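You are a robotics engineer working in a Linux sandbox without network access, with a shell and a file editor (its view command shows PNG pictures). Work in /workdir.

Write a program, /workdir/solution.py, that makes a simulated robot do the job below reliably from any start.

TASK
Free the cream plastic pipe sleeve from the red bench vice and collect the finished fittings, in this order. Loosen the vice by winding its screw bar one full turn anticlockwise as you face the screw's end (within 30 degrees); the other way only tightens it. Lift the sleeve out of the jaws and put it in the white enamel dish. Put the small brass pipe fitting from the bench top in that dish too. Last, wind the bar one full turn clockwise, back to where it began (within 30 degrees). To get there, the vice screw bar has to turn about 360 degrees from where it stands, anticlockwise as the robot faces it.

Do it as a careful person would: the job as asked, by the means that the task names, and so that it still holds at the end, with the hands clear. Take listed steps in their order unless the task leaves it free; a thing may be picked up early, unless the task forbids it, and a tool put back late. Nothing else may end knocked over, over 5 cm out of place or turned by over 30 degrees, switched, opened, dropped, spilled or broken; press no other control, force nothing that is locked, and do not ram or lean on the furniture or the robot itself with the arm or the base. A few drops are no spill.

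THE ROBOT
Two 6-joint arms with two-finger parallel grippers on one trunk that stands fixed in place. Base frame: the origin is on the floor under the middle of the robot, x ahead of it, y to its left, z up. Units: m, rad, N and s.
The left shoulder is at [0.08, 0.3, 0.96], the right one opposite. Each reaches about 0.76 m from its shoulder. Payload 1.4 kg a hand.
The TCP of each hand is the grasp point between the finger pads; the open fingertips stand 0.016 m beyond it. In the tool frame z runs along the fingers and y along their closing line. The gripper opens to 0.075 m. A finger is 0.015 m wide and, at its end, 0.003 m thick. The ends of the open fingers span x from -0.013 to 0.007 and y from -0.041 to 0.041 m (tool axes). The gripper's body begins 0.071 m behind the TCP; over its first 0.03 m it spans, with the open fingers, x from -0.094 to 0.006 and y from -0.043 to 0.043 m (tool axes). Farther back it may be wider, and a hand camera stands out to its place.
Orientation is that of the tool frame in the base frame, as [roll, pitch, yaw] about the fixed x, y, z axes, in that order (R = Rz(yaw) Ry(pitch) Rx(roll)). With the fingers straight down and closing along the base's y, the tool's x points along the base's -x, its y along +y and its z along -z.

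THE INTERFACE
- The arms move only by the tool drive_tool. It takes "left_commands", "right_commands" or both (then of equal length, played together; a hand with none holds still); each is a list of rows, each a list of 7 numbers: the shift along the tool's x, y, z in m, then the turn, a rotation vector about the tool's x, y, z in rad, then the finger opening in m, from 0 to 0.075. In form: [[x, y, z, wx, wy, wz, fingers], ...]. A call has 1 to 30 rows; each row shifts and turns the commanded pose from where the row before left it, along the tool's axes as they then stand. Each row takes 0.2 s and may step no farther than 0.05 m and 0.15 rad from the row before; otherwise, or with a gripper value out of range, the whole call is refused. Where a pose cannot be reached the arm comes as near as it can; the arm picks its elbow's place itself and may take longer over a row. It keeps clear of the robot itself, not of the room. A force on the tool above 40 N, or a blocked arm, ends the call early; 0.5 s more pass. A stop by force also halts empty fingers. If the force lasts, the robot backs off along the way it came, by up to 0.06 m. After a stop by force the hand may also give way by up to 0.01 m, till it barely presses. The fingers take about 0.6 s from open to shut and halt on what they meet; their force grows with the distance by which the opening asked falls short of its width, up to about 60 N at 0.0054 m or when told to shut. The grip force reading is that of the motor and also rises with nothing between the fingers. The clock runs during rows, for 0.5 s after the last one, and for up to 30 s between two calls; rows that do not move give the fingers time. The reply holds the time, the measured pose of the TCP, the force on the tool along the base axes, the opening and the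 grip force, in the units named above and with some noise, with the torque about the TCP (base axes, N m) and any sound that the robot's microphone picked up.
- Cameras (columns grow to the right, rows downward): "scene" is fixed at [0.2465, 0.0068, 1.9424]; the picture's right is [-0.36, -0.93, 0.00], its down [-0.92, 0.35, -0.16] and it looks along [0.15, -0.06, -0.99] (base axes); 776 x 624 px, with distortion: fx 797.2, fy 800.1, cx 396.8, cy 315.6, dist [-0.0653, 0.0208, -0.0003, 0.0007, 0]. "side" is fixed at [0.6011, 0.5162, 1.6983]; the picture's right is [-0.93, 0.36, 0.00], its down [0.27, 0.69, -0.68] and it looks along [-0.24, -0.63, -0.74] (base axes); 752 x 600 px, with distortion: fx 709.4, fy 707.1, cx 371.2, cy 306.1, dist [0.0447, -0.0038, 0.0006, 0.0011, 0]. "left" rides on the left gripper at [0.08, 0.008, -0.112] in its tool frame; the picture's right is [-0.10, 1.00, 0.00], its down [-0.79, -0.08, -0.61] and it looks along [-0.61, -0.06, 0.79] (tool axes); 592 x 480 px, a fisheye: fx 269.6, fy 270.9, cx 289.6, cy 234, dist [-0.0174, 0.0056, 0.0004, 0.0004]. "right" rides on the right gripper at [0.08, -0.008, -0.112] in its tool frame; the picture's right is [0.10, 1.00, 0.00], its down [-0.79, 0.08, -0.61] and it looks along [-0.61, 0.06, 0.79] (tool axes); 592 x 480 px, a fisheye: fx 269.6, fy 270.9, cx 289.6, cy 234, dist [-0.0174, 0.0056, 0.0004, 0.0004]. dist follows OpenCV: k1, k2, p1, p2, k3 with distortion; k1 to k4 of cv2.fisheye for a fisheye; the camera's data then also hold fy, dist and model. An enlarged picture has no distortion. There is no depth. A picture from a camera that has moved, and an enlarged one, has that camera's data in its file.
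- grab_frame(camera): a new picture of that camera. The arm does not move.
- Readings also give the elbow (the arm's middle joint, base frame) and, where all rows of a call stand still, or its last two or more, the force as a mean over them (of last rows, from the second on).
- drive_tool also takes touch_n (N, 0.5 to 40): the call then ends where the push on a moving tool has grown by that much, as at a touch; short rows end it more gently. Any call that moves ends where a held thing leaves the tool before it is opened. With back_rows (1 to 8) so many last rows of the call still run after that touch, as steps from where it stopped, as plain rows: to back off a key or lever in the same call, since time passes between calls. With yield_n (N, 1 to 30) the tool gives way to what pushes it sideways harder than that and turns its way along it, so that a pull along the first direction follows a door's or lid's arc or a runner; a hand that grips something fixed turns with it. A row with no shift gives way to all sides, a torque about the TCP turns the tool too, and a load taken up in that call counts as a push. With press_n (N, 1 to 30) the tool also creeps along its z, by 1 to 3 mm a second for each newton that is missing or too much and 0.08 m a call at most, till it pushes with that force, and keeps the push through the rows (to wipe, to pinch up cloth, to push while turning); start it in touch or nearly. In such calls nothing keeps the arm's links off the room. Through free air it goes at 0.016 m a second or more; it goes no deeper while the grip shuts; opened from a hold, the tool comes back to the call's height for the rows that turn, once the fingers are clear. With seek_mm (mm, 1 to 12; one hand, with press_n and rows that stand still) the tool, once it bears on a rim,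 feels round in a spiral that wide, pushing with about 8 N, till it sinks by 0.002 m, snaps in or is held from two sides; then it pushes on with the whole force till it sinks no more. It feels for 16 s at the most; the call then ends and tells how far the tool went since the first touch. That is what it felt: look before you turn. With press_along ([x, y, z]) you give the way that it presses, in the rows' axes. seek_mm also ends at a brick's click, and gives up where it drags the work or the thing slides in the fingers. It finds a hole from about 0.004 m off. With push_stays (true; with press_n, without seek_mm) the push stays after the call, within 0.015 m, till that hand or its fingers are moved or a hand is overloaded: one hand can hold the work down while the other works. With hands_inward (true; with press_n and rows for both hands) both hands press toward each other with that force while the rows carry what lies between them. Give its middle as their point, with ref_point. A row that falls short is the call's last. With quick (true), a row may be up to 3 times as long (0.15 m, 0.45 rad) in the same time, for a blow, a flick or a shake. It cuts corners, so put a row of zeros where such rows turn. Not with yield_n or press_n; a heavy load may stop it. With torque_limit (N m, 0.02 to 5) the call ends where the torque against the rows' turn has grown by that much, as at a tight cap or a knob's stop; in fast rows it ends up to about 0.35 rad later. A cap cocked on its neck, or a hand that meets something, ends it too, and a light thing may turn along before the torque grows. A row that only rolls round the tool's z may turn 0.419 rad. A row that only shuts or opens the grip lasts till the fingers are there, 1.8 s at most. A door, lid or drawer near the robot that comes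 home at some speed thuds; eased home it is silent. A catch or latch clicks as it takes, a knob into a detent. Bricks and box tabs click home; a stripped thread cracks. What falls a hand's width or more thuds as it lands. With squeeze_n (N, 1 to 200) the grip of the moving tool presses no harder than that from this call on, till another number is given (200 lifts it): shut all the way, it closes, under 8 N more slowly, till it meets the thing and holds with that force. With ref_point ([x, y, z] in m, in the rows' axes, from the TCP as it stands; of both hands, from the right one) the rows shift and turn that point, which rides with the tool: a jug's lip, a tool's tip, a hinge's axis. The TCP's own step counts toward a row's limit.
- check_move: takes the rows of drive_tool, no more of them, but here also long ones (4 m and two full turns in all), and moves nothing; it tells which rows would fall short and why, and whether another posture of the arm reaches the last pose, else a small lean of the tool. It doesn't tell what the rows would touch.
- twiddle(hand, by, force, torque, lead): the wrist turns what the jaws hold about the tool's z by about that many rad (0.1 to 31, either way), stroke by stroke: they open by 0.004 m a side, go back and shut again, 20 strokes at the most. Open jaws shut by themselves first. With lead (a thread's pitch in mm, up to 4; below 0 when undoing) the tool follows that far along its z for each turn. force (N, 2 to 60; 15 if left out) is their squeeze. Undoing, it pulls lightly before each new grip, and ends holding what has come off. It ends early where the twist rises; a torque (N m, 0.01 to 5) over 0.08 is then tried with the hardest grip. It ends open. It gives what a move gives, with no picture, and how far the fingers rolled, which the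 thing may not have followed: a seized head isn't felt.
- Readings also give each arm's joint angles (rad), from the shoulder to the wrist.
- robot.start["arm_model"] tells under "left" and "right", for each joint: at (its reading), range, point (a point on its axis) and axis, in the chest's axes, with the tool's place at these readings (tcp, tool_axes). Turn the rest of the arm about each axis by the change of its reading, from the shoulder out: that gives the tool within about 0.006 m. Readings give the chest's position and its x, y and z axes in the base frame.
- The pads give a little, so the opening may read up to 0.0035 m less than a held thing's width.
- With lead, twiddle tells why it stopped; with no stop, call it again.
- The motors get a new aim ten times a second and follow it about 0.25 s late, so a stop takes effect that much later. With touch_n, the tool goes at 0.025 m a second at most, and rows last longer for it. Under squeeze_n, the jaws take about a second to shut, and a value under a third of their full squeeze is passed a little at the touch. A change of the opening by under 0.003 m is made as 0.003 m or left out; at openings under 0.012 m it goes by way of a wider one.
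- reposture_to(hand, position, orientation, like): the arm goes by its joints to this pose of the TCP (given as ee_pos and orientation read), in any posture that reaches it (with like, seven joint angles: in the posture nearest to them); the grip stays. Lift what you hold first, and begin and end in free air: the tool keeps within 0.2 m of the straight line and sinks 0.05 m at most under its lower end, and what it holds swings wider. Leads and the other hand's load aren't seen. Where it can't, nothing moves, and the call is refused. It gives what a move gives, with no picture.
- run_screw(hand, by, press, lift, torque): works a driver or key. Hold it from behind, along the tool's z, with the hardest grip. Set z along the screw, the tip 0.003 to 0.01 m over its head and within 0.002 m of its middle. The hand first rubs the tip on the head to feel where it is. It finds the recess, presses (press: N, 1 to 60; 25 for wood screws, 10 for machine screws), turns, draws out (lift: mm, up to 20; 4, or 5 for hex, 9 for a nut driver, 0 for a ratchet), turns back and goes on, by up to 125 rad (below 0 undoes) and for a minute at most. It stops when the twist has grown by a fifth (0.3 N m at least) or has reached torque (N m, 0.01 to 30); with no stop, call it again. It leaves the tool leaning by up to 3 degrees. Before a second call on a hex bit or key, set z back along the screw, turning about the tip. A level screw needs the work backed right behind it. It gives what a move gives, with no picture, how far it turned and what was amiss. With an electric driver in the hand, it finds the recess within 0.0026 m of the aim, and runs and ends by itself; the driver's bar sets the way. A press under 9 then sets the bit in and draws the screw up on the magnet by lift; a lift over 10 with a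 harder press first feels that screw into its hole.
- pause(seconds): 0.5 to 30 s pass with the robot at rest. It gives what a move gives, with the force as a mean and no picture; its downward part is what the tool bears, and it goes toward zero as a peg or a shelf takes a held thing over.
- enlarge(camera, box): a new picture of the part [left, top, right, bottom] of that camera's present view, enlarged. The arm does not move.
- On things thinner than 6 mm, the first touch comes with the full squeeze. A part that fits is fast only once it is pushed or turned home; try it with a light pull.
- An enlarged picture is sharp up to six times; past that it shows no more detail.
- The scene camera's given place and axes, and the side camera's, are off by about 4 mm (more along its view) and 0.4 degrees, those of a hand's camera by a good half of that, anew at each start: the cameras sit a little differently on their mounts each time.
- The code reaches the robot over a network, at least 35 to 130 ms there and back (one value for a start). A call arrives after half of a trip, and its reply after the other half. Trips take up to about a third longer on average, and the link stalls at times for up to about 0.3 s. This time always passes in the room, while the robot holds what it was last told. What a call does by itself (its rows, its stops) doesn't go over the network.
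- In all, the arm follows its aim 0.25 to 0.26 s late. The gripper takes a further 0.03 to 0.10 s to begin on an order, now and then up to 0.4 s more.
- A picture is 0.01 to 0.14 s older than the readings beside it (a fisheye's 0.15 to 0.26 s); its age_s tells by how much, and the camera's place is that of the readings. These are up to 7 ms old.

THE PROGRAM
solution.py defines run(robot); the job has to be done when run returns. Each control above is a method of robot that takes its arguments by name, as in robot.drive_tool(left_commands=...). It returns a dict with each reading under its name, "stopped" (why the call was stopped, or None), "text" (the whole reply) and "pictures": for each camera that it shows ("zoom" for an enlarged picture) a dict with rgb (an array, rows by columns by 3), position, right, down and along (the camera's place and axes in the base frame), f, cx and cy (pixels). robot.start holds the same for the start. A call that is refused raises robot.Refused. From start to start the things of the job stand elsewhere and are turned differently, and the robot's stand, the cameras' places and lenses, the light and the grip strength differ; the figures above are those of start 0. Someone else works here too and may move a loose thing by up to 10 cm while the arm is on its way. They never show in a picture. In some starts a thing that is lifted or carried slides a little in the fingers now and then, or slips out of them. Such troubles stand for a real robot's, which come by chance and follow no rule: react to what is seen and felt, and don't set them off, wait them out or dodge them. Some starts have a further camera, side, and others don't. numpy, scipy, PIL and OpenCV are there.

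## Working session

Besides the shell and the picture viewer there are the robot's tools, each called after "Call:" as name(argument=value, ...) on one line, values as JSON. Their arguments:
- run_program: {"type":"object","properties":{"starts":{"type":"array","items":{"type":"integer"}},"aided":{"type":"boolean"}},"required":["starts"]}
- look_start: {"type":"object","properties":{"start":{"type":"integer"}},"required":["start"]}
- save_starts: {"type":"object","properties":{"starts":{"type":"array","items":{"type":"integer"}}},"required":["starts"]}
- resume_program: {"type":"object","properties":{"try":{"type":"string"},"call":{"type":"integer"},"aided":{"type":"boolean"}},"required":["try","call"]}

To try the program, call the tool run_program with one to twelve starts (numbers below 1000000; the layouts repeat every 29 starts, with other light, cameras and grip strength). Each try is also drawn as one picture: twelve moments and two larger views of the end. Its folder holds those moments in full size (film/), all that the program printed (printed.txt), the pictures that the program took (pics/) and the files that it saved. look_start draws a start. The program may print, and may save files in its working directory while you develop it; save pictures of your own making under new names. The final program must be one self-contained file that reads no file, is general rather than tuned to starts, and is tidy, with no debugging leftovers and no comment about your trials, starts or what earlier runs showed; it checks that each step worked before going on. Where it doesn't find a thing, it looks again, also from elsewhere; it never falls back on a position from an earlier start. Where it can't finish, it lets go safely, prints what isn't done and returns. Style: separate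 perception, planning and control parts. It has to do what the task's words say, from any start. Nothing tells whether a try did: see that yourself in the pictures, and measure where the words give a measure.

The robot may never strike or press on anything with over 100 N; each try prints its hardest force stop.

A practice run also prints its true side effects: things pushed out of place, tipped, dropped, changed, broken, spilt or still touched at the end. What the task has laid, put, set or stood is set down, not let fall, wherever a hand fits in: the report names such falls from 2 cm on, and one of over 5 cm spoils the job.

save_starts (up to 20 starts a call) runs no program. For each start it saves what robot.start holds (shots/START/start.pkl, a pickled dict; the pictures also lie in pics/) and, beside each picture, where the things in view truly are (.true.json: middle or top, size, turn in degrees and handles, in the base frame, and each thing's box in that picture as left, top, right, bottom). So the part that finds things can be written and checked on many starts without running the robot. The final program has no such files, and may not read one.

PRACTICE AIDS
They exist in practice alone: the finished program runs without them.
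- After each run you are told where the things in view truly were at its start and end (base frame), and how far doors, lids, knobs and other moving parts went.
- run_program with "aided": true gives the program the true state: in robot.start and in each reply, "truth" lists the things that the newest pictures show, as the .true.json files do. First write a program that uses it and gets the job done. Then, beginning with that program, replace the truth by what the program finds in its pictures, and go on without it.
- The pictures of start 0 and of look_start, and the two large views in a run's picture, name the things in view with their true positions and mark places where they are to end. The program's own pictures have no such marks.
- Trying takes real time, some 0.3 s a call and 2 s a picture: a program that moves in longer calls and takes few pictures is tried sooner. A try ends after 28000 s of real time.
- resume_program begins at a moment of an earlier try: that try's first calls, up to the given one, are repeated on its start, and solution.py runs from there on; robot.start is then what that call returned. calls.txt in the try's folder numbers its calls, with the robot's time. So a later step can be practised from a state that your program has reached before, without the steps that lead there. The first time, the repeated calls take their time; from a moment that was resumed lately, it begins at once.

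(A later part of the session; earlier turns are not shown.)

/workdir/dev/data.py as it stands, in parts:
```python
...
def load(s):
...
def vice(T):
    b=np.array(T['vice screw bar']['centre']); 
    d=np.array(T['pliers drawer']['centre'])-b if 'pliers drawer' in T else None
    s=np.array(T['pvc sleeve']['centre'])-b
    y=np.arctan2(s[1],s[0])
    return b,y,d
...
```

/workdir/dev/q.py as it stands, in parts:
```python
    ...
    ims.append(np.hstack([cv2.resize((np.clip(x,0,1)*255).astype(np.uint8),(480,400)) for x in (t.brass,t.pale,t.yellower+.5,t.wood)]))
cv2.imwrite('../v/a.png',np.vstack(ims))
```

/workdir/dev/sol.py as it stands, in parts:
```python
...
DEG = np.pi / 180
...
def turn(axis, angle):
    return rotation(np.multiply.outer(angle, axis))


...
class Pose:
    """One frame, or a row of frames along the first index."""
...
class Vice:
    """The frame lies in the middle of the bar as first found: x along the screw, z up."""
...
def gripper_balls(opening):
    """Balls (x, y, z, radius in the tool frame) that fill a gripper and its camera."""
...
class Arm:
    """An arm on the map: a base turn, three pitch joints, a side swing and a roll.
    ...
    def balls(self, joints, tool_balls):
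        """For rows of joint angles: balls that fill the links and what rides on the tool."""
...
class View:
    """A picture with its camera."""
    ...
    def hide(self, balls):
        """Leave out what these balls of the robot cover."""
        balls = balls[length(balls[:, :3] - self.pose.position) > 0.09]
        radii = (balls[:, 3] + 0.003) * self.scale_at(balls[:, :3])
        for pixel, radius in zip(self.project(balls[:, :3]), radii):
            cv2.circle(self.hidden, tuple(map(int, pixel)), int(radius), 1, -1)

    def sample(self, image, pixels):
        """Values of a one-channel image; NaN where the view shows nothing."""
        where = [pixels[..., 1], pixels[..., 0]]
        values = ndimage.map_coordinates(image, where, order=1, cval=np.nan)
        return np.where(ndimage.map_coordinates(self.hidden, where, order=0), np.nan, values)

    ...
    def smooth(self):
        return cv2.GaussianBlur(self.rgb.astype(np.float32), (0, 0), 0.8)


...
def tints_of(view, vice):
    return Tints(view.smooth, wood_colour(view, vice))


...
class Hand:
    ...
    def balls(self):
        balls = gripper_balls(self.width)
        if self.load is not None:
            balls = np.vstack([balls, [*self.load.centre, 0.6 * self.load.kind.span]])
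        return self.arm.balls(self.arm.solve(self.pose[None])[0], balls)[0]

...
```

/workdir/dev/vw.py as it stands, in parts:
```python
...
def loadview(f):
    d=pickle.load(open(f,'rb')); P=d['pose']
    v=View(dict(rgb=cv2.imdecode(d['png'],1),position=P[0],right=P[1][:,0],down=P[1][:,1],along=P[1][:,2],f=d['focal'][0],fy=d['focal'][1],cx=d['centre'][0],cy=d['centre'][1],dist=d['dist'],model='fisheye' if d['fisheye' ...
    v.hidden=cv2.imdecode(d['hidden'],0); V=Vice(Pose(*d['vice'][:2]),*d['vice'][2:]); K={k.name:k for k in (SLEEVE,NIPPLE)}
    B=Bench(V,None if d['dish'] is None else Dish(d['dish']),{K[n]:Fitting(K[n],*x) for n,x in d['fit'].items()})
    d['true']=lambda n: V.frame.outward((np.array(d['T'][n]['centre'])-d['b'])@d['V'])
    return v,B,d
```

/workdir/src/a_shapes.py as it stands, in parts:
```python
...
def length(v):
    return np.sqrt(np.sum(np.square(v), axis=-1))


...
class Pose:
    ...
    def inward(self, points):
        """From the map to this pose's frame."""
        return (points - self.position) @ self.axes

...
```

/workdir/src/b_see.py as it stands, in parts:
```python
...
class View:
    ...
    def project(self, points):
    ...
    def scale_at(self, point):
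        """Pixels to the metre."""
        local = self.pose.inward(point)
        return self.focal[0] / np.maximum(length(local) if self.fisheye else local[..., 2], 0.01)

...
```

```bash
cd /workdir && cat src/f_job.py src/z_debug.py; cat dev/vw.py dev/data.py dev/t2.py; cat lg.sh; ls runs dev
```

```text
# ======================================================================================
# Job
# ======================================================================================

class Job:
    ATTEMPTS = 8
    ANGLE_TOLERANCE = 9 * DEG

    def __init__(self, robot):
        self.hands = {side: Hand(robot, side) for side in ("right", "left")}
        self.eyes = Eyes(robot, self.hands)
        self.overhead = np.array(robot.start["pictures"]["scene"]["position"])
        self.bar_touched = False

    @property
    def bench(self):
        return self.eyes.bench

    def other(self, hand):
        return next(other for other in self.hands.values() if other is not hand)

    def obstacles(self, hand, after=None):
        return Obstacles(self.bench, self.other(hand).balls(), after)

    def travel(self, hand, goal):
        route = plan_route(hand.arm, self.obstacles(hand), hand.aim, goal, hand.width, hand.load)
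        hand.follow(route, Hand.BRISK if hand.load is None else Hand.STEADY)

    def rest_hands(self):
        for hand in self.hands.values():
            rest = plan_rest(hand.arm, self.bench.vice, self.overhead)
            if length(rest.position - hand.pose.position) > 0.06:
                self.travel(hand, rest)

    def get_ready(self):
        if not self.eyes.find_vice():
            for hand in self.hands.values():
                hand.shift_by(0.08 * flattened(hand.arm.base - hand.pose.position, Z))
            if not self.eyes.find_vice():
                raise Setback("the vice is not seen")
        self.look_over([SLEEVE, NIPPLE])
        self.rest_hands()
        self.eyes.find_vice()
        self.look_over([SLEEVE, NIPPLE])

    def mapped(self, kinds):
        return self.bench.dish is not None and all(kind in self.bench.fittings for kind in kinds)

    def look_over(self, kinds):
        """Map the dish and these fittings afresh with the fixed cameras."""
        self.bench.dish = None
        for kind in kinds:
            self.bench.fittings.pop(kind, None)
        for camera in self.eyes.fixed:
            if not self.mapped(kinds):
                self.eyes.survey(camera, kinds)

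    def search_for(self, kind):
        """Look with the hands out of the way, and then from each hand over the bench."""
        self.rest_hands()
        self.look_over([SLEEVE, NIPPLE])
        for hand in self.hands.values():
            if not self.mapped([kind]):
                self.travel(hand, plan_lookout(hand.arm, self.bench.vice))
                for camera in ("scene", hand.side):
                    self.eyes.survey(camera, [kind])
                self.rest_hands()
        if not self.mapped([kind]):
            raise Setback(f"the {kind.name if self.bench.dish else 'dish'} is not seen")

    def wind(self, goal):
        """Wind the screw, stroke by stroke, till it is seen to stand at this turn."""
        vice = self.bench.vice
        self.rest_hands()
        _, crank, hand = min(((*plan_crank(hand.arm, self.obstacles(hand), vice), hand)
                              for hand in self.hands.values()), key=lambda plan: plan[0])
        for _ in range(self.ATTEMPTS):
            try:
                hand.open_to(Crank.OPENING)
                self.make_stroke(hand, crank, goal)
                self.sight_bar(hand)
                if abs(goal - vice.wound) < self.ANGLE_TOLERANCE:
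                    return
            except Setback as setback:
                print(f"Winding: {setback}.")
        raise Setback(f"the bar stands at {vice.wound / DEG:.0f} degrees")

    def sight_bar(self, hand):
        """Place the hand by the vice and read the bar, from farther back if need be."""
        vice = self.bench.vice
        for _ in range(3):
            view = self.eyes.place_hand(hand, vice)
            error, clarity = read_bar(view, vice, np.pi / 2) if view else (0, 0)
            if clarity > 0.55:
                if self.bar_touched:
                    vice.wound += error
                else:
                    vice.first_angle += error
                return
            hand.shift_by(0.01 * Z - 0.015 * hand.pose.axes[:, 2])
        raise Setback("the screw bar is not seen")

    def make_stroke(self, hand, crank, goal):
        vice = self.bench.vice
        for back in (Crank.BACK,) if self.bar_touched else (1.7 * Crank.BACK, Crank.BACK):
            expected, _ = crank.next_stroke(goal)
            self.travel(hand, crank.poses(expected, back))
            self.sight_bar(hand)
        begin, end = crank.next_stroke(goal)
        if abs(goal - vice.wound) < self.ANGLE_TOLERANCE or abs(begin - expected) > 20 * DEG:
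            return
        hand.reach(crank.poses(begin, 0.7 * Crank.BACK), 0.004)
        self.bar_touched = True
        try:
            hand.reach(crank.poses(begin))
            hand.squeeze(Crank.SQUEEZE)
            angle = begin
            for _ in range(4):
                if not Vice.BAR_RADIUS < hand.width < 4 * Vice.BAR_RADIUS:
                    raise Setback("the bar is not in the fingers")
                try:
                    hand.follow(crank.stroke(angle, end), Hand.GENTLE)
                    break
                except Slip:
                    angle = crank.angle_of(hand.pose.position)
        finally:
            vice.wound += crank.angle_of(hand.pose.position) - begin
            hand.open_to(Crank.OPENING)
            hand.shift_by(-Crank.BACK * crank.pointing)

    def collect(self, kind):
        """Bring the fitting to the dish, anew after any mishap, till it is seen to lie there."""
        for _ in range(self.ATTEMPTS):
            self.search_for(kind)
            fitting = self.bench.fittings[kind]
            if self.bench.dish.holds(fitting):
                return
            hand, grasp = self.choose_grasp(fitting)
            try:
                self.pick(hand, grasp, fitting)
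                self.put(hand, grasp)
            except Setback as setback:
                print(f"Collecting the {kind.name}: {setback}.")
                hand.open_to(grasp.opening)
        raise Setback(f"the {kind.name} did not reach the dish")

    def choose_grasp(self, fitting):
        plans = []
        for hand in self.hands.values():
            obstacles = self.obstacles(hand, fitting.kind)
            for by_ends in (False,) if fitting.kind.hollow else (False, True):
                cost, grasp = plan_grasp(hand.arm, obstacles, fitting, by_ends)
                if cost < HOPELESS:
                    plans.append((cost + self.choose_set_down(hand, grasp)[0], hand, grasp))
        cost, hand, grasp = min(plans, key=lambda plan: plan[0], default=(np.inf, None, None))
        if cost > 2 * HOPELESS:
            raise Setback(f"neither hand can take the {fitting.kind.name} to the dish")
        return hand, grasp

    def choose_set_down(self, hand, grasp):
        """In the dish or, if only the other arm reaches that well, on the bench for that arm."""
        bench, other = self.bench, self.other(hand)
        obstacles, next_arm = self.obstacles(hand, grasp.load.kind), None
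        if grasp.load.kind is SLEEVE and NIPPLE in bench.fittings:
            next_arm = min(hand.arm, other.arm,
                           key=lambda arm: length(arm.base - bench.fittings[NIPPLE].centre))
        plan = plan_into_dish(hand.arm, obstacles, grasp, next_arm)
        if plan[0] > 20 and bench.dish.off_centre(other.arm.base) < bench.dish.off_centre(hand.arm.base):
            cost, visit, fitting = plan_relay(hand.arm, obstacles, grasp, other.arm)
            if cost + 20 < plan[0]:
                return cost + 20, visit, fitting
        return plan

    def pick(self, hand, grasp, fitting):
        visit, kind, vice = grasp.visit, fitting.kind, self.bench.vice
        landmark = vice if fitting.centre[2] > vice.frame.position[2] else fitting
        hand.open_to(grasp.opening)
        self.travel(hand, visit.back(STAND_OFF))
        if not self.eyes.place_hand(hand, landmark):
            raise Setback("it is not where it was")
        hand.reach(visit.back(0.5 * STAND_OFF), 0.008)
        if not self.eyes.place_hand(hand, landmark):
            raise Setback("it is not where it was")
        hand.reach(visit.pose)
        hand.squeeze(kind.squeeze)
        if hand.width < 1.4 * kind.body_radius:
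            raise Setback("the fingers missed it")
        hand.load = grasp.load
        del self.bench.fittings[kind]
        hand.shift_by(STAND_OFF * visit.away)

    def put(self, hand, grasp):
        for _ in range(3):
            _, visit, fitting = self.choose_set_down(hand, grasp)
            self.travel(hand, visit.back(STAND_OFF))
            if hand.width < 1.4 * fitting.kind.body_radius:
                raise Setback("it slipped from the fingers")
            dish = self.bench.dish
            if not dish.holds(fitting) or self.eyes.place_hand(hand, dish):
                break
            self.look_over([])
            if self.bench.dish is None:
                self.eyes.survey(hand.side, [])
            if self.bench.dish is None:
                self.bench.dish = dish
        hand.reach(visit.back(0.3 * STAND_OFF), 0.008)
        hand.reach(visit.pose, 0.003)
        hand.open_to(hand.width + 0.014)
        self.bench.fittings[fitting.kind] = fitting
        hand.shift_by(STAND_OFF * visit.away)


def run(robot):
    job = Job(robot)
    steps = [("find the vice", job.get_ready),
             ("loosen the vice", lambda: job.wind(2 * np.pi)),
             ("put the sleeve in the dish", lambda: job.collect(SLEEVE)),
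             ("put the brass fitting in the dish", lambda: job.collect(NIPPLE)),
             ("wind the bar back", lambda: job.wind(0.0)),
             ("take the hands clear", job.rest_hands)]
    for number, (_, step) in enumerate(steps):
        try:
            step()
        except (Setback, robot.Refused) as trouble:
            print(f"Not done: {', '.join(name for name, _ in steps[number:])} ({trouble}).")
            job.rest_hands()
            return


# ---- development hook ----
import time as _t, pickle as _pk, traceback as _tb
np.set_printoptions(precision=1,suppress=True,linewidth=200)
_L=open('log.txt','w'); _S={'clock':0,'T':{},'n':0,'job':None,'k':0}
def _log(*a): print('%5.1f #%d'%(_S['clock'],_S['n']),*a,file=_L,flush=True)
def _truth(r):
    for t in r.get('truth') or []: _S['T'][t['name']]=t
def _tv(name):
    T=_S['T']
    if name not in T or 'b' not in _S: return None
    return 1000*(np.array(T[name]['centre'])-_S['b'])@_S['V']
class _R:
    def __init__(s,r):
        s._r=r; s.start=r.start; s.Refused=r.Refused; _truth(r.start); T=_S['T']
        if 'pvc sleeve' in T:
            b=np.array(T['vice screw bar']['centre']); _S['b']=b; _S['V']=turn(Z,np.arctan2(*(T['pvc sleeve']['centre']-b)[1::-1]))
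    def __getattr__(s,n):
        def f(**k):
            _S['n']+=1; r=getattr(s._r,n)(**k); _S['clock']=r.get('clock',_S['clock']); _truth(r); _S['r']=r
            if n=='drive_tool':
                x=[l[:260] for l in r['text'].split('\n') if not l.startswith(('left_','right_','chest','clock')) and 'allow a turn' not in l and l.strip()]
                if x: _log('TEXT',x)
            return r
        return f
def _wrap(o,name,after=None,before=None):
    f=o[name] if isinstance(o,dict) else getattr(o,name)
    def g(*a,**k):
        if before: before(*a,**k)
        r=f(*a,**k)
        if after: after(r,*a,**k)
        return r
    o.__setitem__(name,g) if isinstance(o,dict) else setattr(o,name,g)
def _vf(p): return 1000*_S['job'].bench.vice.frame.inward(p)
def _sent(r,h,c,**k):
    m=h.command.motion_to(h.reading); _log('   send',h.side[0],len(c),'at',_vf(h.pose.position) if _S['job'].bench else '','err',m[:3]*1000,m[3:]/DEG,'f',np.array(_S['r'][h.side+'_ft_force']),'w %.4f'%h.width)
_wrap(Hand,'send',_sent)
_wrap(Hand,'reach',lambda r,h,g,*a:_log('  reach miss',h.pose.motion_to(g)*[1e3,1e3,1e3,57,57,57]))
def _fit(f,view,image,parts,screens,prior,search):
    _S['fit']=f; _S.setdefault('ms',[]).append('%.2f'%f.match)
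    if view.fisheye or view.focal[0]>1300:
        
        if not hasattr(view,'im'): view.im=view.rgb[:,:,::-1].copy(); view.im[view.hidden>0]//=2
        im=view.im
        for ps,sc,c in ((parts,screens,(255,128,0)),([f.carry(p) for p in parts],[f.carry(p) for p in screens],(0,255,0))):
            for p in Outline(view,ps,sc).pixels: cv2.circle(im,tuple(map(int,np.round(p))),1,c,-1)
        cv2.putText(im,'%d'%_S['n'],(5,im.shape[0]-10),0,.8,(0,255,255),2); cv2.imwrite('fit%03d.jpg'%_S['n'],im)
_wrap(globals(),'fit_outline',_fit)
def _viewed(v,e,cam,box=None):
    b=e.bench
    if b: _pk.dump(dict(cam=cam,zoom=box is not None,png=cv2.imencode('.png',v.rgb)[1],focal=v.focal,centre=v.centre,dist=v.dist,fisheye=v.fisheye,pose=(v.pose.position,v.pose.axes),hidden=cv2.imencode('.png',v.hidden)[1],vice=(b.vice.frame.position,b.vice.frame.axes,b.vice.first_angle,b.vice.wound),dish=None if b.dish is None else b.dish.foot,fit={k.name:(f.centre,f.axis) for k,f in b.fittings.items()},T=dict(_S['T']),b=_S.get('b'),V=_S.get('V'),lm=_S.pop('lm',None),tool=(e.hands[cam].pose.position,e.hands[cam].pose.axes) if cam in e.hands else None),open('view%03d.pkl'%_S['n'],'wb'))
_wrap(Eyes,'view',_viewed)
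def _nm(l): return l.kind.name if isinstance(l,Fitting) else type(l).__name__
_wrap(Eyes,'place_hand',lambda r,e,h,l,*a:_log(' PLACE' if r else ' NOPLACE',h.side,_nm(l),'/'.join(_S['ms']),_S['fit'].motion*[1e3,1e3,1e3,57,57,57],'shift',h.arm.shift*1e3,'twist',rotation_vector(h.arm.twist)/DEG),lambda e,h,l,*a:_S.update(lm=_nm(l),ms=[]))
_wrap(globals(),'read_bar',lambda r,v,vice,*d:_log(' BAR thought %.1f read %.1f clarity %.2f true %.1f'%(vice.bar_angle/DEG,(vice.bar_angle+r[0])/DEG,r[1],_S['T'].get('vice screw bar',{}).get('now',np.nan)-2160)))
def _surv(r,e,cam,*a):
    b=e.bench; A=b.vice.frame.axes
    _log('SURVEY',cam,'dish',b.dish and _vf(b.dish.foot+.018*Z),_tv('enamel dish'),*[x for k,n in ((SLEEVE,'pvc sleeve'),(NIPPLE,'brass nipple')) for x in ('|',k.name,*((_vf(b.fittings[k].centre),b.fittings[k].axis@A) if k in b.fittings else ['NONE']),_tv(n),_S['T'].get(n,{}).get('tilt'))],'bulbs',len(b.bulbs),'clutter',len(b.clutter))
_wrap(Eyes,'survey',_surv)
_wrap(Eyes,'find_vice',lambda r,e:_log('VICE',r,e.bench and e.bench.vice.frame.position*1e3,e.bench and (e.bench.vice.frame.position-_S.get('b',np.nan))*1e3))
def _tl(p): return 'tilt %d incl %d'%(np.degrees(np.arccos(-p.axes[2,2])),np.degrees(np.arcsin(p.axes[2,1])))
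_wrap(globals(),'plan_grasp',lambda r,arm,o,f,e:_log(' grasp','LR'[int(arm.base[1]<0)],e,'%.1f'%r[0],_tl(r[1].visit.pose),r[1].load.centre*1e3))
for _n in ('plan_into_dish','plan_relay'): _wrap(globals(),_n,lambda r,arm,*a,_n=_n:_log(' ',_n,'LR'[int(arm.base[1]<0)],'%.1f'%r[0],_tl(r[1].pose),_vf(r[2].centre),r[2].axis))
_wrap(globals(),'plan_crank',lambda r,arm,o,v:_log(' crank','LR'[int(arm.base[1]<0)],'%.1f'%r[0],100*r[1].pointing@v.frame.axes))
for _n in ('wind','collect','pick','put','make_stroke','search_for'): _wrap(Job,_n,None,lambda j,*a,_n=_n:_log('==',_n,getattr(a[0],'side',getattr(a[0],'name',''))))
_wrap(Job,'__init__',None,lambda j,r:_S.update(job=j))
_wrap(Setback,'__init__',None,lambda s,m:_log('SETBACK',m))
if not hasattr(Eyes,'SLEEVES_DONE') and 'refine_sleeve' not in globals():
    def _sl(e,cam,view):
        t=_S['T']['pvc sleeve']; V=e.bench.vice; c=V.frame.outward(_tv('pvc sleeve')/1000); e.close_up(cam,view,c,.11)
        ax=V.frame.axes@turn(Y,t['tilt']*DEG)@Z if c[2]>V.frame.position[2] else turn(Z,t.get('yaw',0)*DEG)@turn(Y,t.get('tilt',0)*DEG)@Z
        return [(Fitting(SLEEVE,c,ax),1)]
    Eyes.sleeves=_sl
_run=run
def run(robot):
    t=_t.process_time()
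    try: _run(_R(robot))
    except Exception: _log('CRASH',_tb.format_exc()); raise
    _log('END cpu %.0f'%(_t.process_time()-t))
from sol import *; import pickle,glob,os
np.set_printoptions(precision=1,suppress=True,linewidth=170)
def loadview(f):
    d=pickle.load(open(f,'rb')); P=d['pose']
    v=View(dict(rgb=cv2.imdecode(d['png'],1),position=P[0],right=P[1][:,0],down=P[1][:,1],along=P[1][:,2],f=d['focal'][0],fy=d['focal'][1],cx=d['centre'][0],cy=d['centre'][1],dist=d['dist'],model='fisheye' if d['fisheye'] else ''))
    v.hidden=cv2.imdecode(d['hidden'],0); V=Vice(Pose(*d['vice'][:2]),*d['vice'][2:]); K={k.name:k for k in (SLEEVE,NIPPLE)}
    B=Bench(V,None if d['dish'] is None else Dish(d['dish']),{K[n]:Fitting(K[n],*x) for n,x in d['fit'].items()})
    d['true']=lambda n: V.frame.outward((np.array(d['T'][n]['centre'])-d['b'])@d['V'])
    return v,B,d
import json,pickle,numpy as np,os
def load(s):
    T={};L=[]
    for c in ['scene','side','left','right']:
        try: t=json.load(open(f'/workdir/shots/{s}/pics/000_{c}.true.json'))
        except: continue
        for x in t['things']:
            T.setdefault(x['name'],x)
            if not any(y['centre']==x['centre'] for y in L): L.append(x)
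    T['all']=L
    return pickle.load(open(f'/workdir/shots/{s}/start.pkl','rb')),T
def vice(T):
    b=np.array(T['vice screw bar']['centre']); 
    d=np.array(T['pliers drawer']['centre'])-b if 'pliers drawer' in T else None
    s=np.array(T['pvc sleeve']['centre'])-b
    y=np.arctan2(s[1],s[0])
    return b,y,d
ALL=sorted(int(x) for x in os.listdir('/workdir/shots'))
from sol import *; from data import *
import time,sys
np.set_printoptions(precision=3,suppress=True,linewidth=170)
def bench_of(T):
    b,y,_=vice(T); V=Vice(Pose(b,turn(Z,y)),0,2*np.pi); B=Bench(V,Dish(np.array([*T['enamel dish']['centre'][:2],V.bench_level])))
    B.fittings={SLEEVE:Fitting(SLEEVE,V.frame.outward([.089,0,.087]),V.frame.axes@turn(Y,47*DEG)@Z),NIPPLE:Fitting(NIPPLE,np.array([*T['brass nipple']['centre'][:2],V.bench_level+.013]),turn(Z,T['brass nipple']['yaw']*DEG)@X)}
    B.bulbs=[np.array([*t['centre'][:2],V.bench_level+.077]) for t in T['all'] if 'light bulb' in t['name']]
    B.clutter=[t['centre'] for t in T['all'] if 'coupling' in t['name']]
    return B
def tl(p): return '%2d/%2d'%(np.degrees(np.arccos(-p.axes[2,2])),abs(np.degrees(np.arcsin(p.axes[2,1]))))
def one(s):
    st,T=load(s); B=bench_of(T); A={h:Arm(st,h) for h in ('left','right')}; eye=np.array(st['pictures']['scene']['position']); t0=time.time()
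    rest={h:A[h].balls(A[h].solve(plan_rest(A[h],B.vice,eye))[0][None],gripper_balls(.05))[0] for h in A}; oth={'left':'right','right':'left'}
    o='%2d '%s
    for h in A:
        c,k=plan_crank(A[h],Obstacles(B,rest[oth[h]]),B.vice); o+='%s %4.1f(%2d) '%(h[0],min(c,99),np.degrees(np.arccos(min(1,k.pointing@B.vice.frame.axes[:,0]))))
    for kind in (SLEEVE,NIPPLE):
        P=[]
        for h in A:
            O=Obstacles(B,rest[oth[h]],kind)
            for e in ([False] if kind.hollow else [False,True]):
                c,g=plan_grasp(A[h],O,B.fittings[kind],e)
                if c<200:
                    c2,v,f=plan_into_dish(A[h],O,g,A['left'] if kind.hollow else None); P.append((c+c2,h,e,c,g,c2,v,f))
        if not P: o+='| none'; continue
        _,h,e,c,g,c2,v,f=min(P,key=lambda x:x[0]); B.fittings[kind]=f
        o+='| %s%s %5.1f %s d%2d  %5.1f %s off %2d fall %2d '%(h[0],'E' if e else ' ',c,tl(g.visit.pose),g.load.centre[2]*1000,min(c2,999),tl(v.pose),B.dish.off_centre(f.centre)*1000,1000*(f.centre[2]-B.dish.foot[2]-.005-kind.radius))
    return o+' %.0fs'%(time.time()-t0)
if __name__=='__main__':
    from multiprocessing import Pool
    for o in Pool(2).imap(one,[int(x) for x in sys.argv[1:]]): print(o)
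#!/bin/bash
# usage: lg.sh run pattern
for d in /workdir/runs/$1*; do echo "-- $(basename $d)"; grep -E "$2" $d/log.txt | sed -E 's/ +/ /g; s/\[ /[/g' | cut -c1-${3:-170}; done
dev:
cam0.py
col.py
cr.py
ctl0.py
d.py
data.py
e1.py
e2.py
k.py
kin.py
kin2.py
q.py
sol.py
st.py
t1.py
t2.py
vm.py
vw.py

runs:
003_start0
007_start0
008_start0
008_start25
008_start8
009_start0
010_start1
010_start2
010_start25
010_start3
010_start36
010_start8
```

```bash
cd /workdir/dev && cat > s1.py <<'E'
from vw import *
import sys
ims=[]
for r in sorted(glob.glob('../runs/010*')):
    k=0; last=None
    for f in sorted(glob.glob(r+'/view*.pkl')):
        v,B,d=loadview(f)
        if not d['zoom']: continue
        p=d['true']('pvc sleeve'); px=v.project(p)
        if length(px-v.size/2)>30: continue
        key=(d['cam'],tuple(np.round(p,2)),round(B.vice.wound))
        if key==last: continue
        last=key; k+=1
        h=int(.075*v.scale_at(p)); x,y=map(int,px)
        im=cv2.resize(v.rgb[max(0,y-h):y+h,max(0,x-h):x+h,::-1],(260,260),interpolation=cv2.INTER_AREA)
        t=d['T']['pvc sleeve']
        cv2.putText(im,'%s %s'%(r.split('start')[1],f[-7:-4]),(2,14),0,.5,(0,255,0),1)
        print(r[-8:],f[-7:-4],d['cam'],v.size,int(v.scale_at(p)),1000*B.vice.frame.inward(p),t.get('tilt'),t.get('yaw'))
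        if k<=4: ims.append(im)
while len(ims)%6: ims.append(ims[0]*0)
cv2.imwrite('../v/a.png',np.vstack([np.hstack(ims[i:i+6]) for i in range(0,len(ims),6)]))
E
python3 s1.py
```

```text
0_start1 004 scene [776 628] 2836 [92.3 -0.  90. ] 53 -5.0
0_start2 005 scene [776 628] 2833 [92.3  0.  91. ] 53 -5.0
0_start2 044 scene [776 628] 2839 [89.4 -0.3 87. ] 47 -5.0
0_start2 067 scene [776 628] 2841 [158.9 261.8 -19. ] 0 21.0
_start25 005 scene [776 628] 2847 [92.  0. 90.] 53 -2.0
_start25 042 scene [776 628] 2858 [90. -0. 87.] 47 -2.0
_start25 062 scene [776 628] 2819 [304.9 147.7 -24. ] 90 19.0
0_start3 005 scene [776 628] 2837 [92.  0. 90.] 53 -1.0
0_start3 012 scene [776 628] 2838 [92.  0. 90.] 53 -1.0
0_start3 042 scene [776 628] 2832 [90. -0. 87.] 47 -1.0
0_start3 065 scene [776 628] 2838 [316.6  69.9 -25. ] 90 36.0
_start36 004 scene [776 628] 2848 [92.  0. 90.] 53 2.0
_start36 055 scene [776 628] 2837 [90.   0.1 87. ] 47 2.0
_start36 076 scene [776 628] 2846 [204.  150.4 -24. ] 90 33.0
_start36 110 scene [776 628] 2845 [204.8 145.4 -24. ] 90 42.0
0_start8 004 scene [776 628] 2838 [91.4 -0.  90. ] 53 41.0
0_start8 044 scene [776 628] 2848 [88.6 -0.2 87. ] 47 41.0
0_start8 062 scene [776 628] 2812 [357.2  92.3 -24. ] 90 -45.0
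0_start8 088 scene [776 628] 2831 [358.5  93.8 -24. ] 90 -48.0
```

View /workdir/v/a.png

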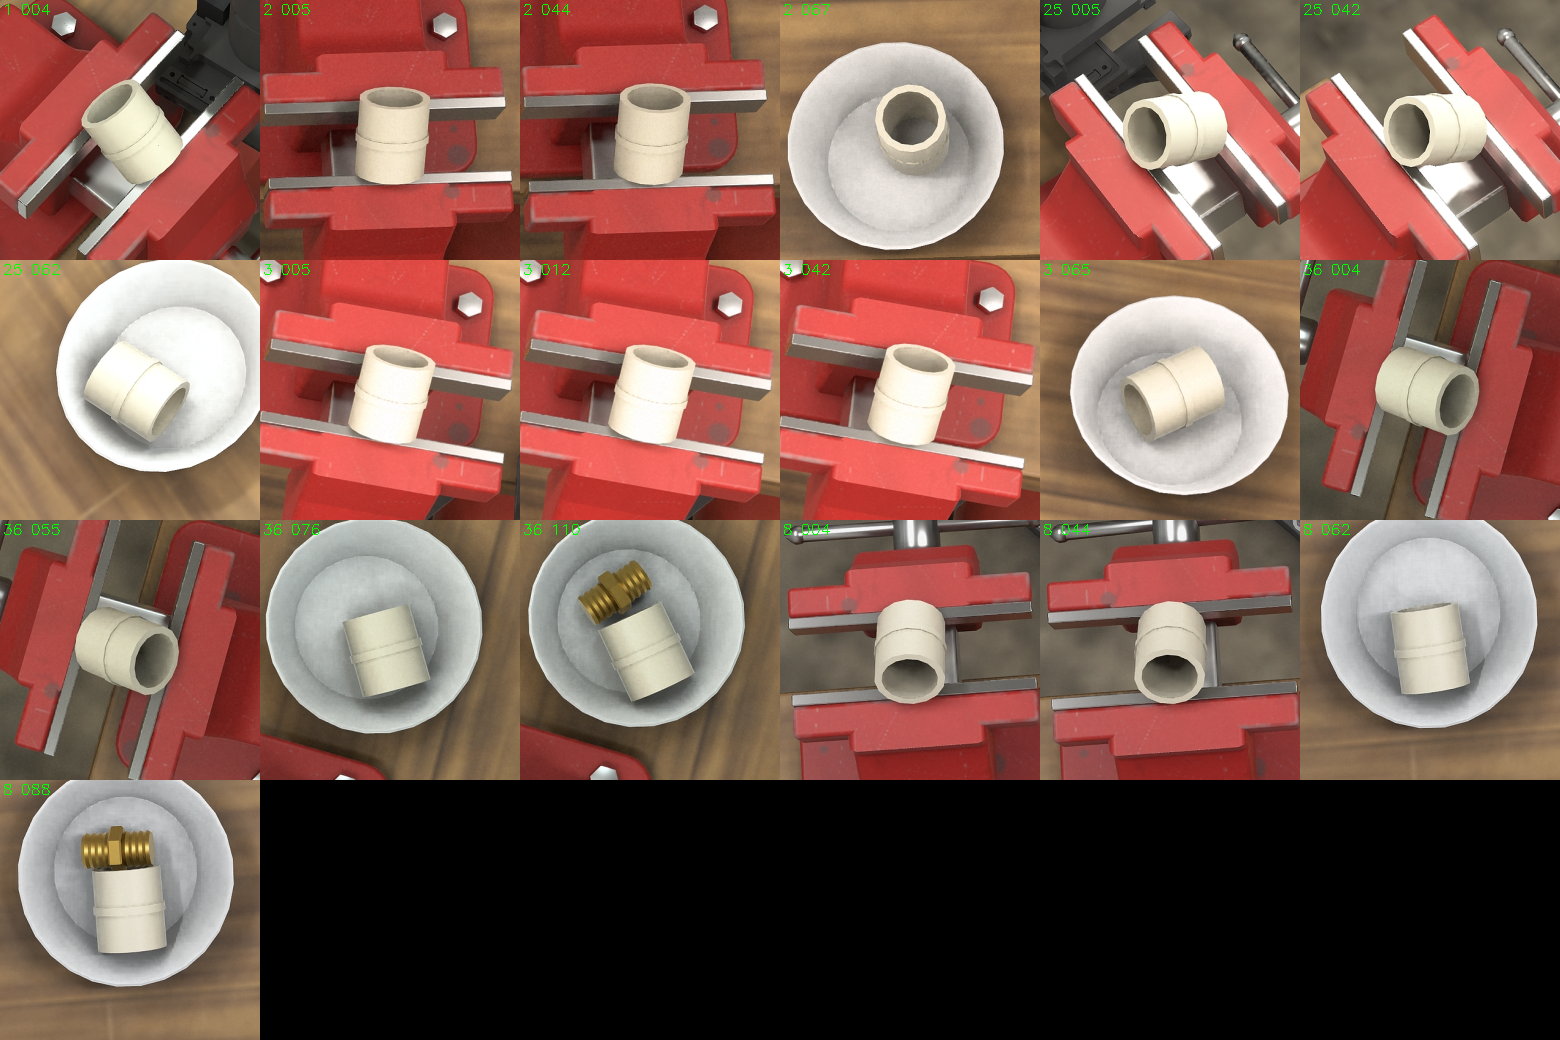

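```bash
cd /workdir/dev && cat > s2.py <<'E'
from sol import *; from data import *
np.set_printoptions(precision=2,suppress=True,linewidth=170)
R=[]
for s in ALL:
    st,T=load(s); b,y,_=vice(T); V=Vice(Pose(b,turn(Z,y)))
    for cam in ('scene','side'):
        if cam not in st['pictures']: continue
        v=View(st['pictures'][cam])
        for h in ('left','right'):
            a=Arm(st,h); v.hide(a.balls(a.first_joints[None],gripper_balls(.075))[0])
        try: t=tints_of(v,V)
        except Setback: continue
        row=[s,cam=='side']
        for n,r in (('pvc sleeve',.009),('enamel dish',.04)):
            c=np.array(T[n]['centre']); g=np.array([[a,b,0] for a in np.linspace(-r,r,9) for b in np.linspace(-r,r,9)])+c
            px=v.project(g)
            row+=[np.nanmedian(v.sample(i,px)) for i in (t.redder,t.yellower,t.blue,v.smooth[...,1],v.smooth[...,2])]
        R.append(row)
R=np.array(R); R=R[~np.isnan(R).any(1)]
print(len(R))
for q in (0,2,10,50,90,98,100): print(q,np.percentile(R[:,2:],q,axis=0),np.percentile(R[:,2:4]-R[:,7:9],q,axis=0))
i=np.argsort(-R[:,-1])[:12]; print(R[i])
E
python3 s2.py 2>&1 | grep -v -i warn
```

```text
  row+=[np.nanmedian(v.sample(i,px)) for i in (t.redder,t.yellower,t.blue,v.smooth[...,1],v.smooth[...,2])]
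189
0 [ -0.32  -0.35  -0.02 107.48  88.72  -0.32  -0.36   0.82 172.12 165.12] [-0.03  0.  ]
2 [ -0.26  -0.33   0.27 124.99 105.98  -0.26  -0.36   0.83 182.8  178.19] [-0.01  0.01]
10 [ -0.23  -0.27   0.59 175.36 151.04  -0.25  -0.34   0.87 203.4  193.02] [0.   0.06]
50 [ -0.2   -0.21   0.86 219.76 193.26  -0.23  -0.32   0.97 229.41 224.24] [0.03 0.1 ]
90 [ -0.16  -0.18   0.95 252.81 233.85  -0.21  -0.29   1.04 253.45 251.42] [0.06 0.13]
98 [ -0.15  -0.16   0.99 254.6  251.85  -0.2   -0.27   1.07 254.5  254.46] [0.09 0.15]
100 [ -0.12  -0.13   1.03 254.78 254.36  -0.18  -0.26   1.1  254.73 254.65] [0.15 0.18]
[[ 27.     1.    -0.18  -0.18   0.6  200.45 183.17  -0.19  -0.26   0.92 254.57 254.65]
 [ 57.     1.    -0.19  -0.19   0.62 242.72 208.31  -0.24  -0.34   0.82 254.73 254.6 ]
 [ 67.     0.    -0.21  -0.35   0.83 254.57 254.19  -0.21  -0.35   0.83 254.58 254.55]
 [ 53.     1.    -0.16  -0.21   0.8  245.08 227.49  -0.18  -0.28   0.91 254.25 254.46]
 [ 26.     1.    -0.16  -0.16   0.56 194.18 171.97  -0.21  -0.27   0.95 254.38 254.45]
 [ 40.     1.    -0.24  -0.31   0.88 254.54 254.36  -0.24  -0.31   0.88 254.48 254.42]
 [ 89.     1.    -0.17  -0.18   0.65 214.52 194.03  -0.2   -0.28   0.91 253.99 254.14]
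 [ 53.     0.    -0.2   -0.33   0.89 254.59 254.33  -0.2   -0.33   0.89 254.24 254.08]
 [ 25.     0.    -0.19  -0.21   0.73 245.03 220.24  -0.21  -0.31   0.87 254.42 254.03]
 [  9.     1.    -0.17  -0.18   0.37 165.83 152.36  -0.2   -0.27   0.98 253.77 253.99]
 [ 51.     0.    -0.2   -0.27   0.84 253.03 242.45  -0.2   -0.31   0.88 254.05 253.97]
 [ 96.     0.    -0.2   -0.21   0.79 249.53 231.86  -0.22  -0.28   0.88 253.64 253.89]]
```

```bash
cd /workdir/dev && cat > s3.py <<'E'
from sol import *; from data import *
ims=[]
for s,cam in ((67,'scene'),(53,'scene'),(40,'side'),(51,'scene'),(96,'scene'),(57,'side')):
    st,T=load(s); v=View(st['pictures'][cam]); col=[]
    for n in ('pvc sleeve','enamel dish'):
        p=np.array(T[n]['centre']); h=int(.075*v.scale_at(p)); x,y=map(int,v.project(p))
        col.append(cv2.resize(v.rgb[max(0,y-h):y+h,max(0,x-h):x+h,::-1],(250,250),interpolation=cv2.INTER_CUBIC))
    ims.append(np.vstack(col))
cv2.imwrite('../v/a.png',np.hstack(ims))
E
python3 s3.py
```

```text
(no output)
```

View /workdir/v/a.png

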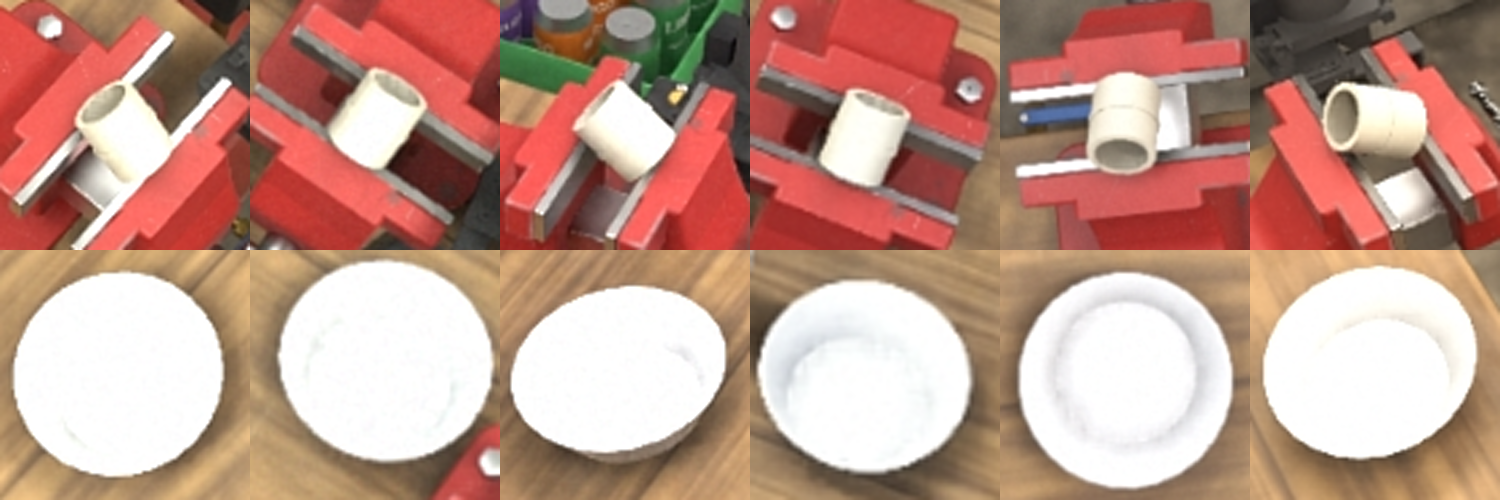

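```bash
cd /workdir/dev && python3 - <<'E'
from sol import *; from data import *
from collections import Counter
C=Counter(); N=Counter()
for s in ALL:
    st,T=load(s); b,y,_=vice(T); t=T['pvc sleeve']; p=(np.array(t['centre'])-b)@turn(Z,y)
    C[(round(p[0]*500)*2,round(p[2]*500)*2,t.get('tilt'),round((t.get('yaw',0)-y/DEG)/3)*3)]+=1
    for x in T['all']: N[x['name']]+=1
print(C); print(N)
print(sum('side' in load(s)[0]['pictures'] for s in ALL), [s for s in ALL if 'side' not in load(s)[0]['pictures']])
E
```

```text
Counter({(92, 90, 53, 0): 91, (92, 92, 53, 0): 9})
Counter({'pipe coupling': 266, 'light bulb': 148, 'vice screw bar': 100, 'pvc sleeve': 100, 'enamel dish': 100, 'brass nipple': 100, 'vice jaw': 100, 'pliers drawer': 94, 'water pump pliers': 77, 'compressor relief valve': 67, 'blown light bulb': 67, 'compressor switch': 64, 'pipe welder switch': 46, 'pliers': 46, 'cross screwdriver': 8, 'tape measure': 6})
100 []
```

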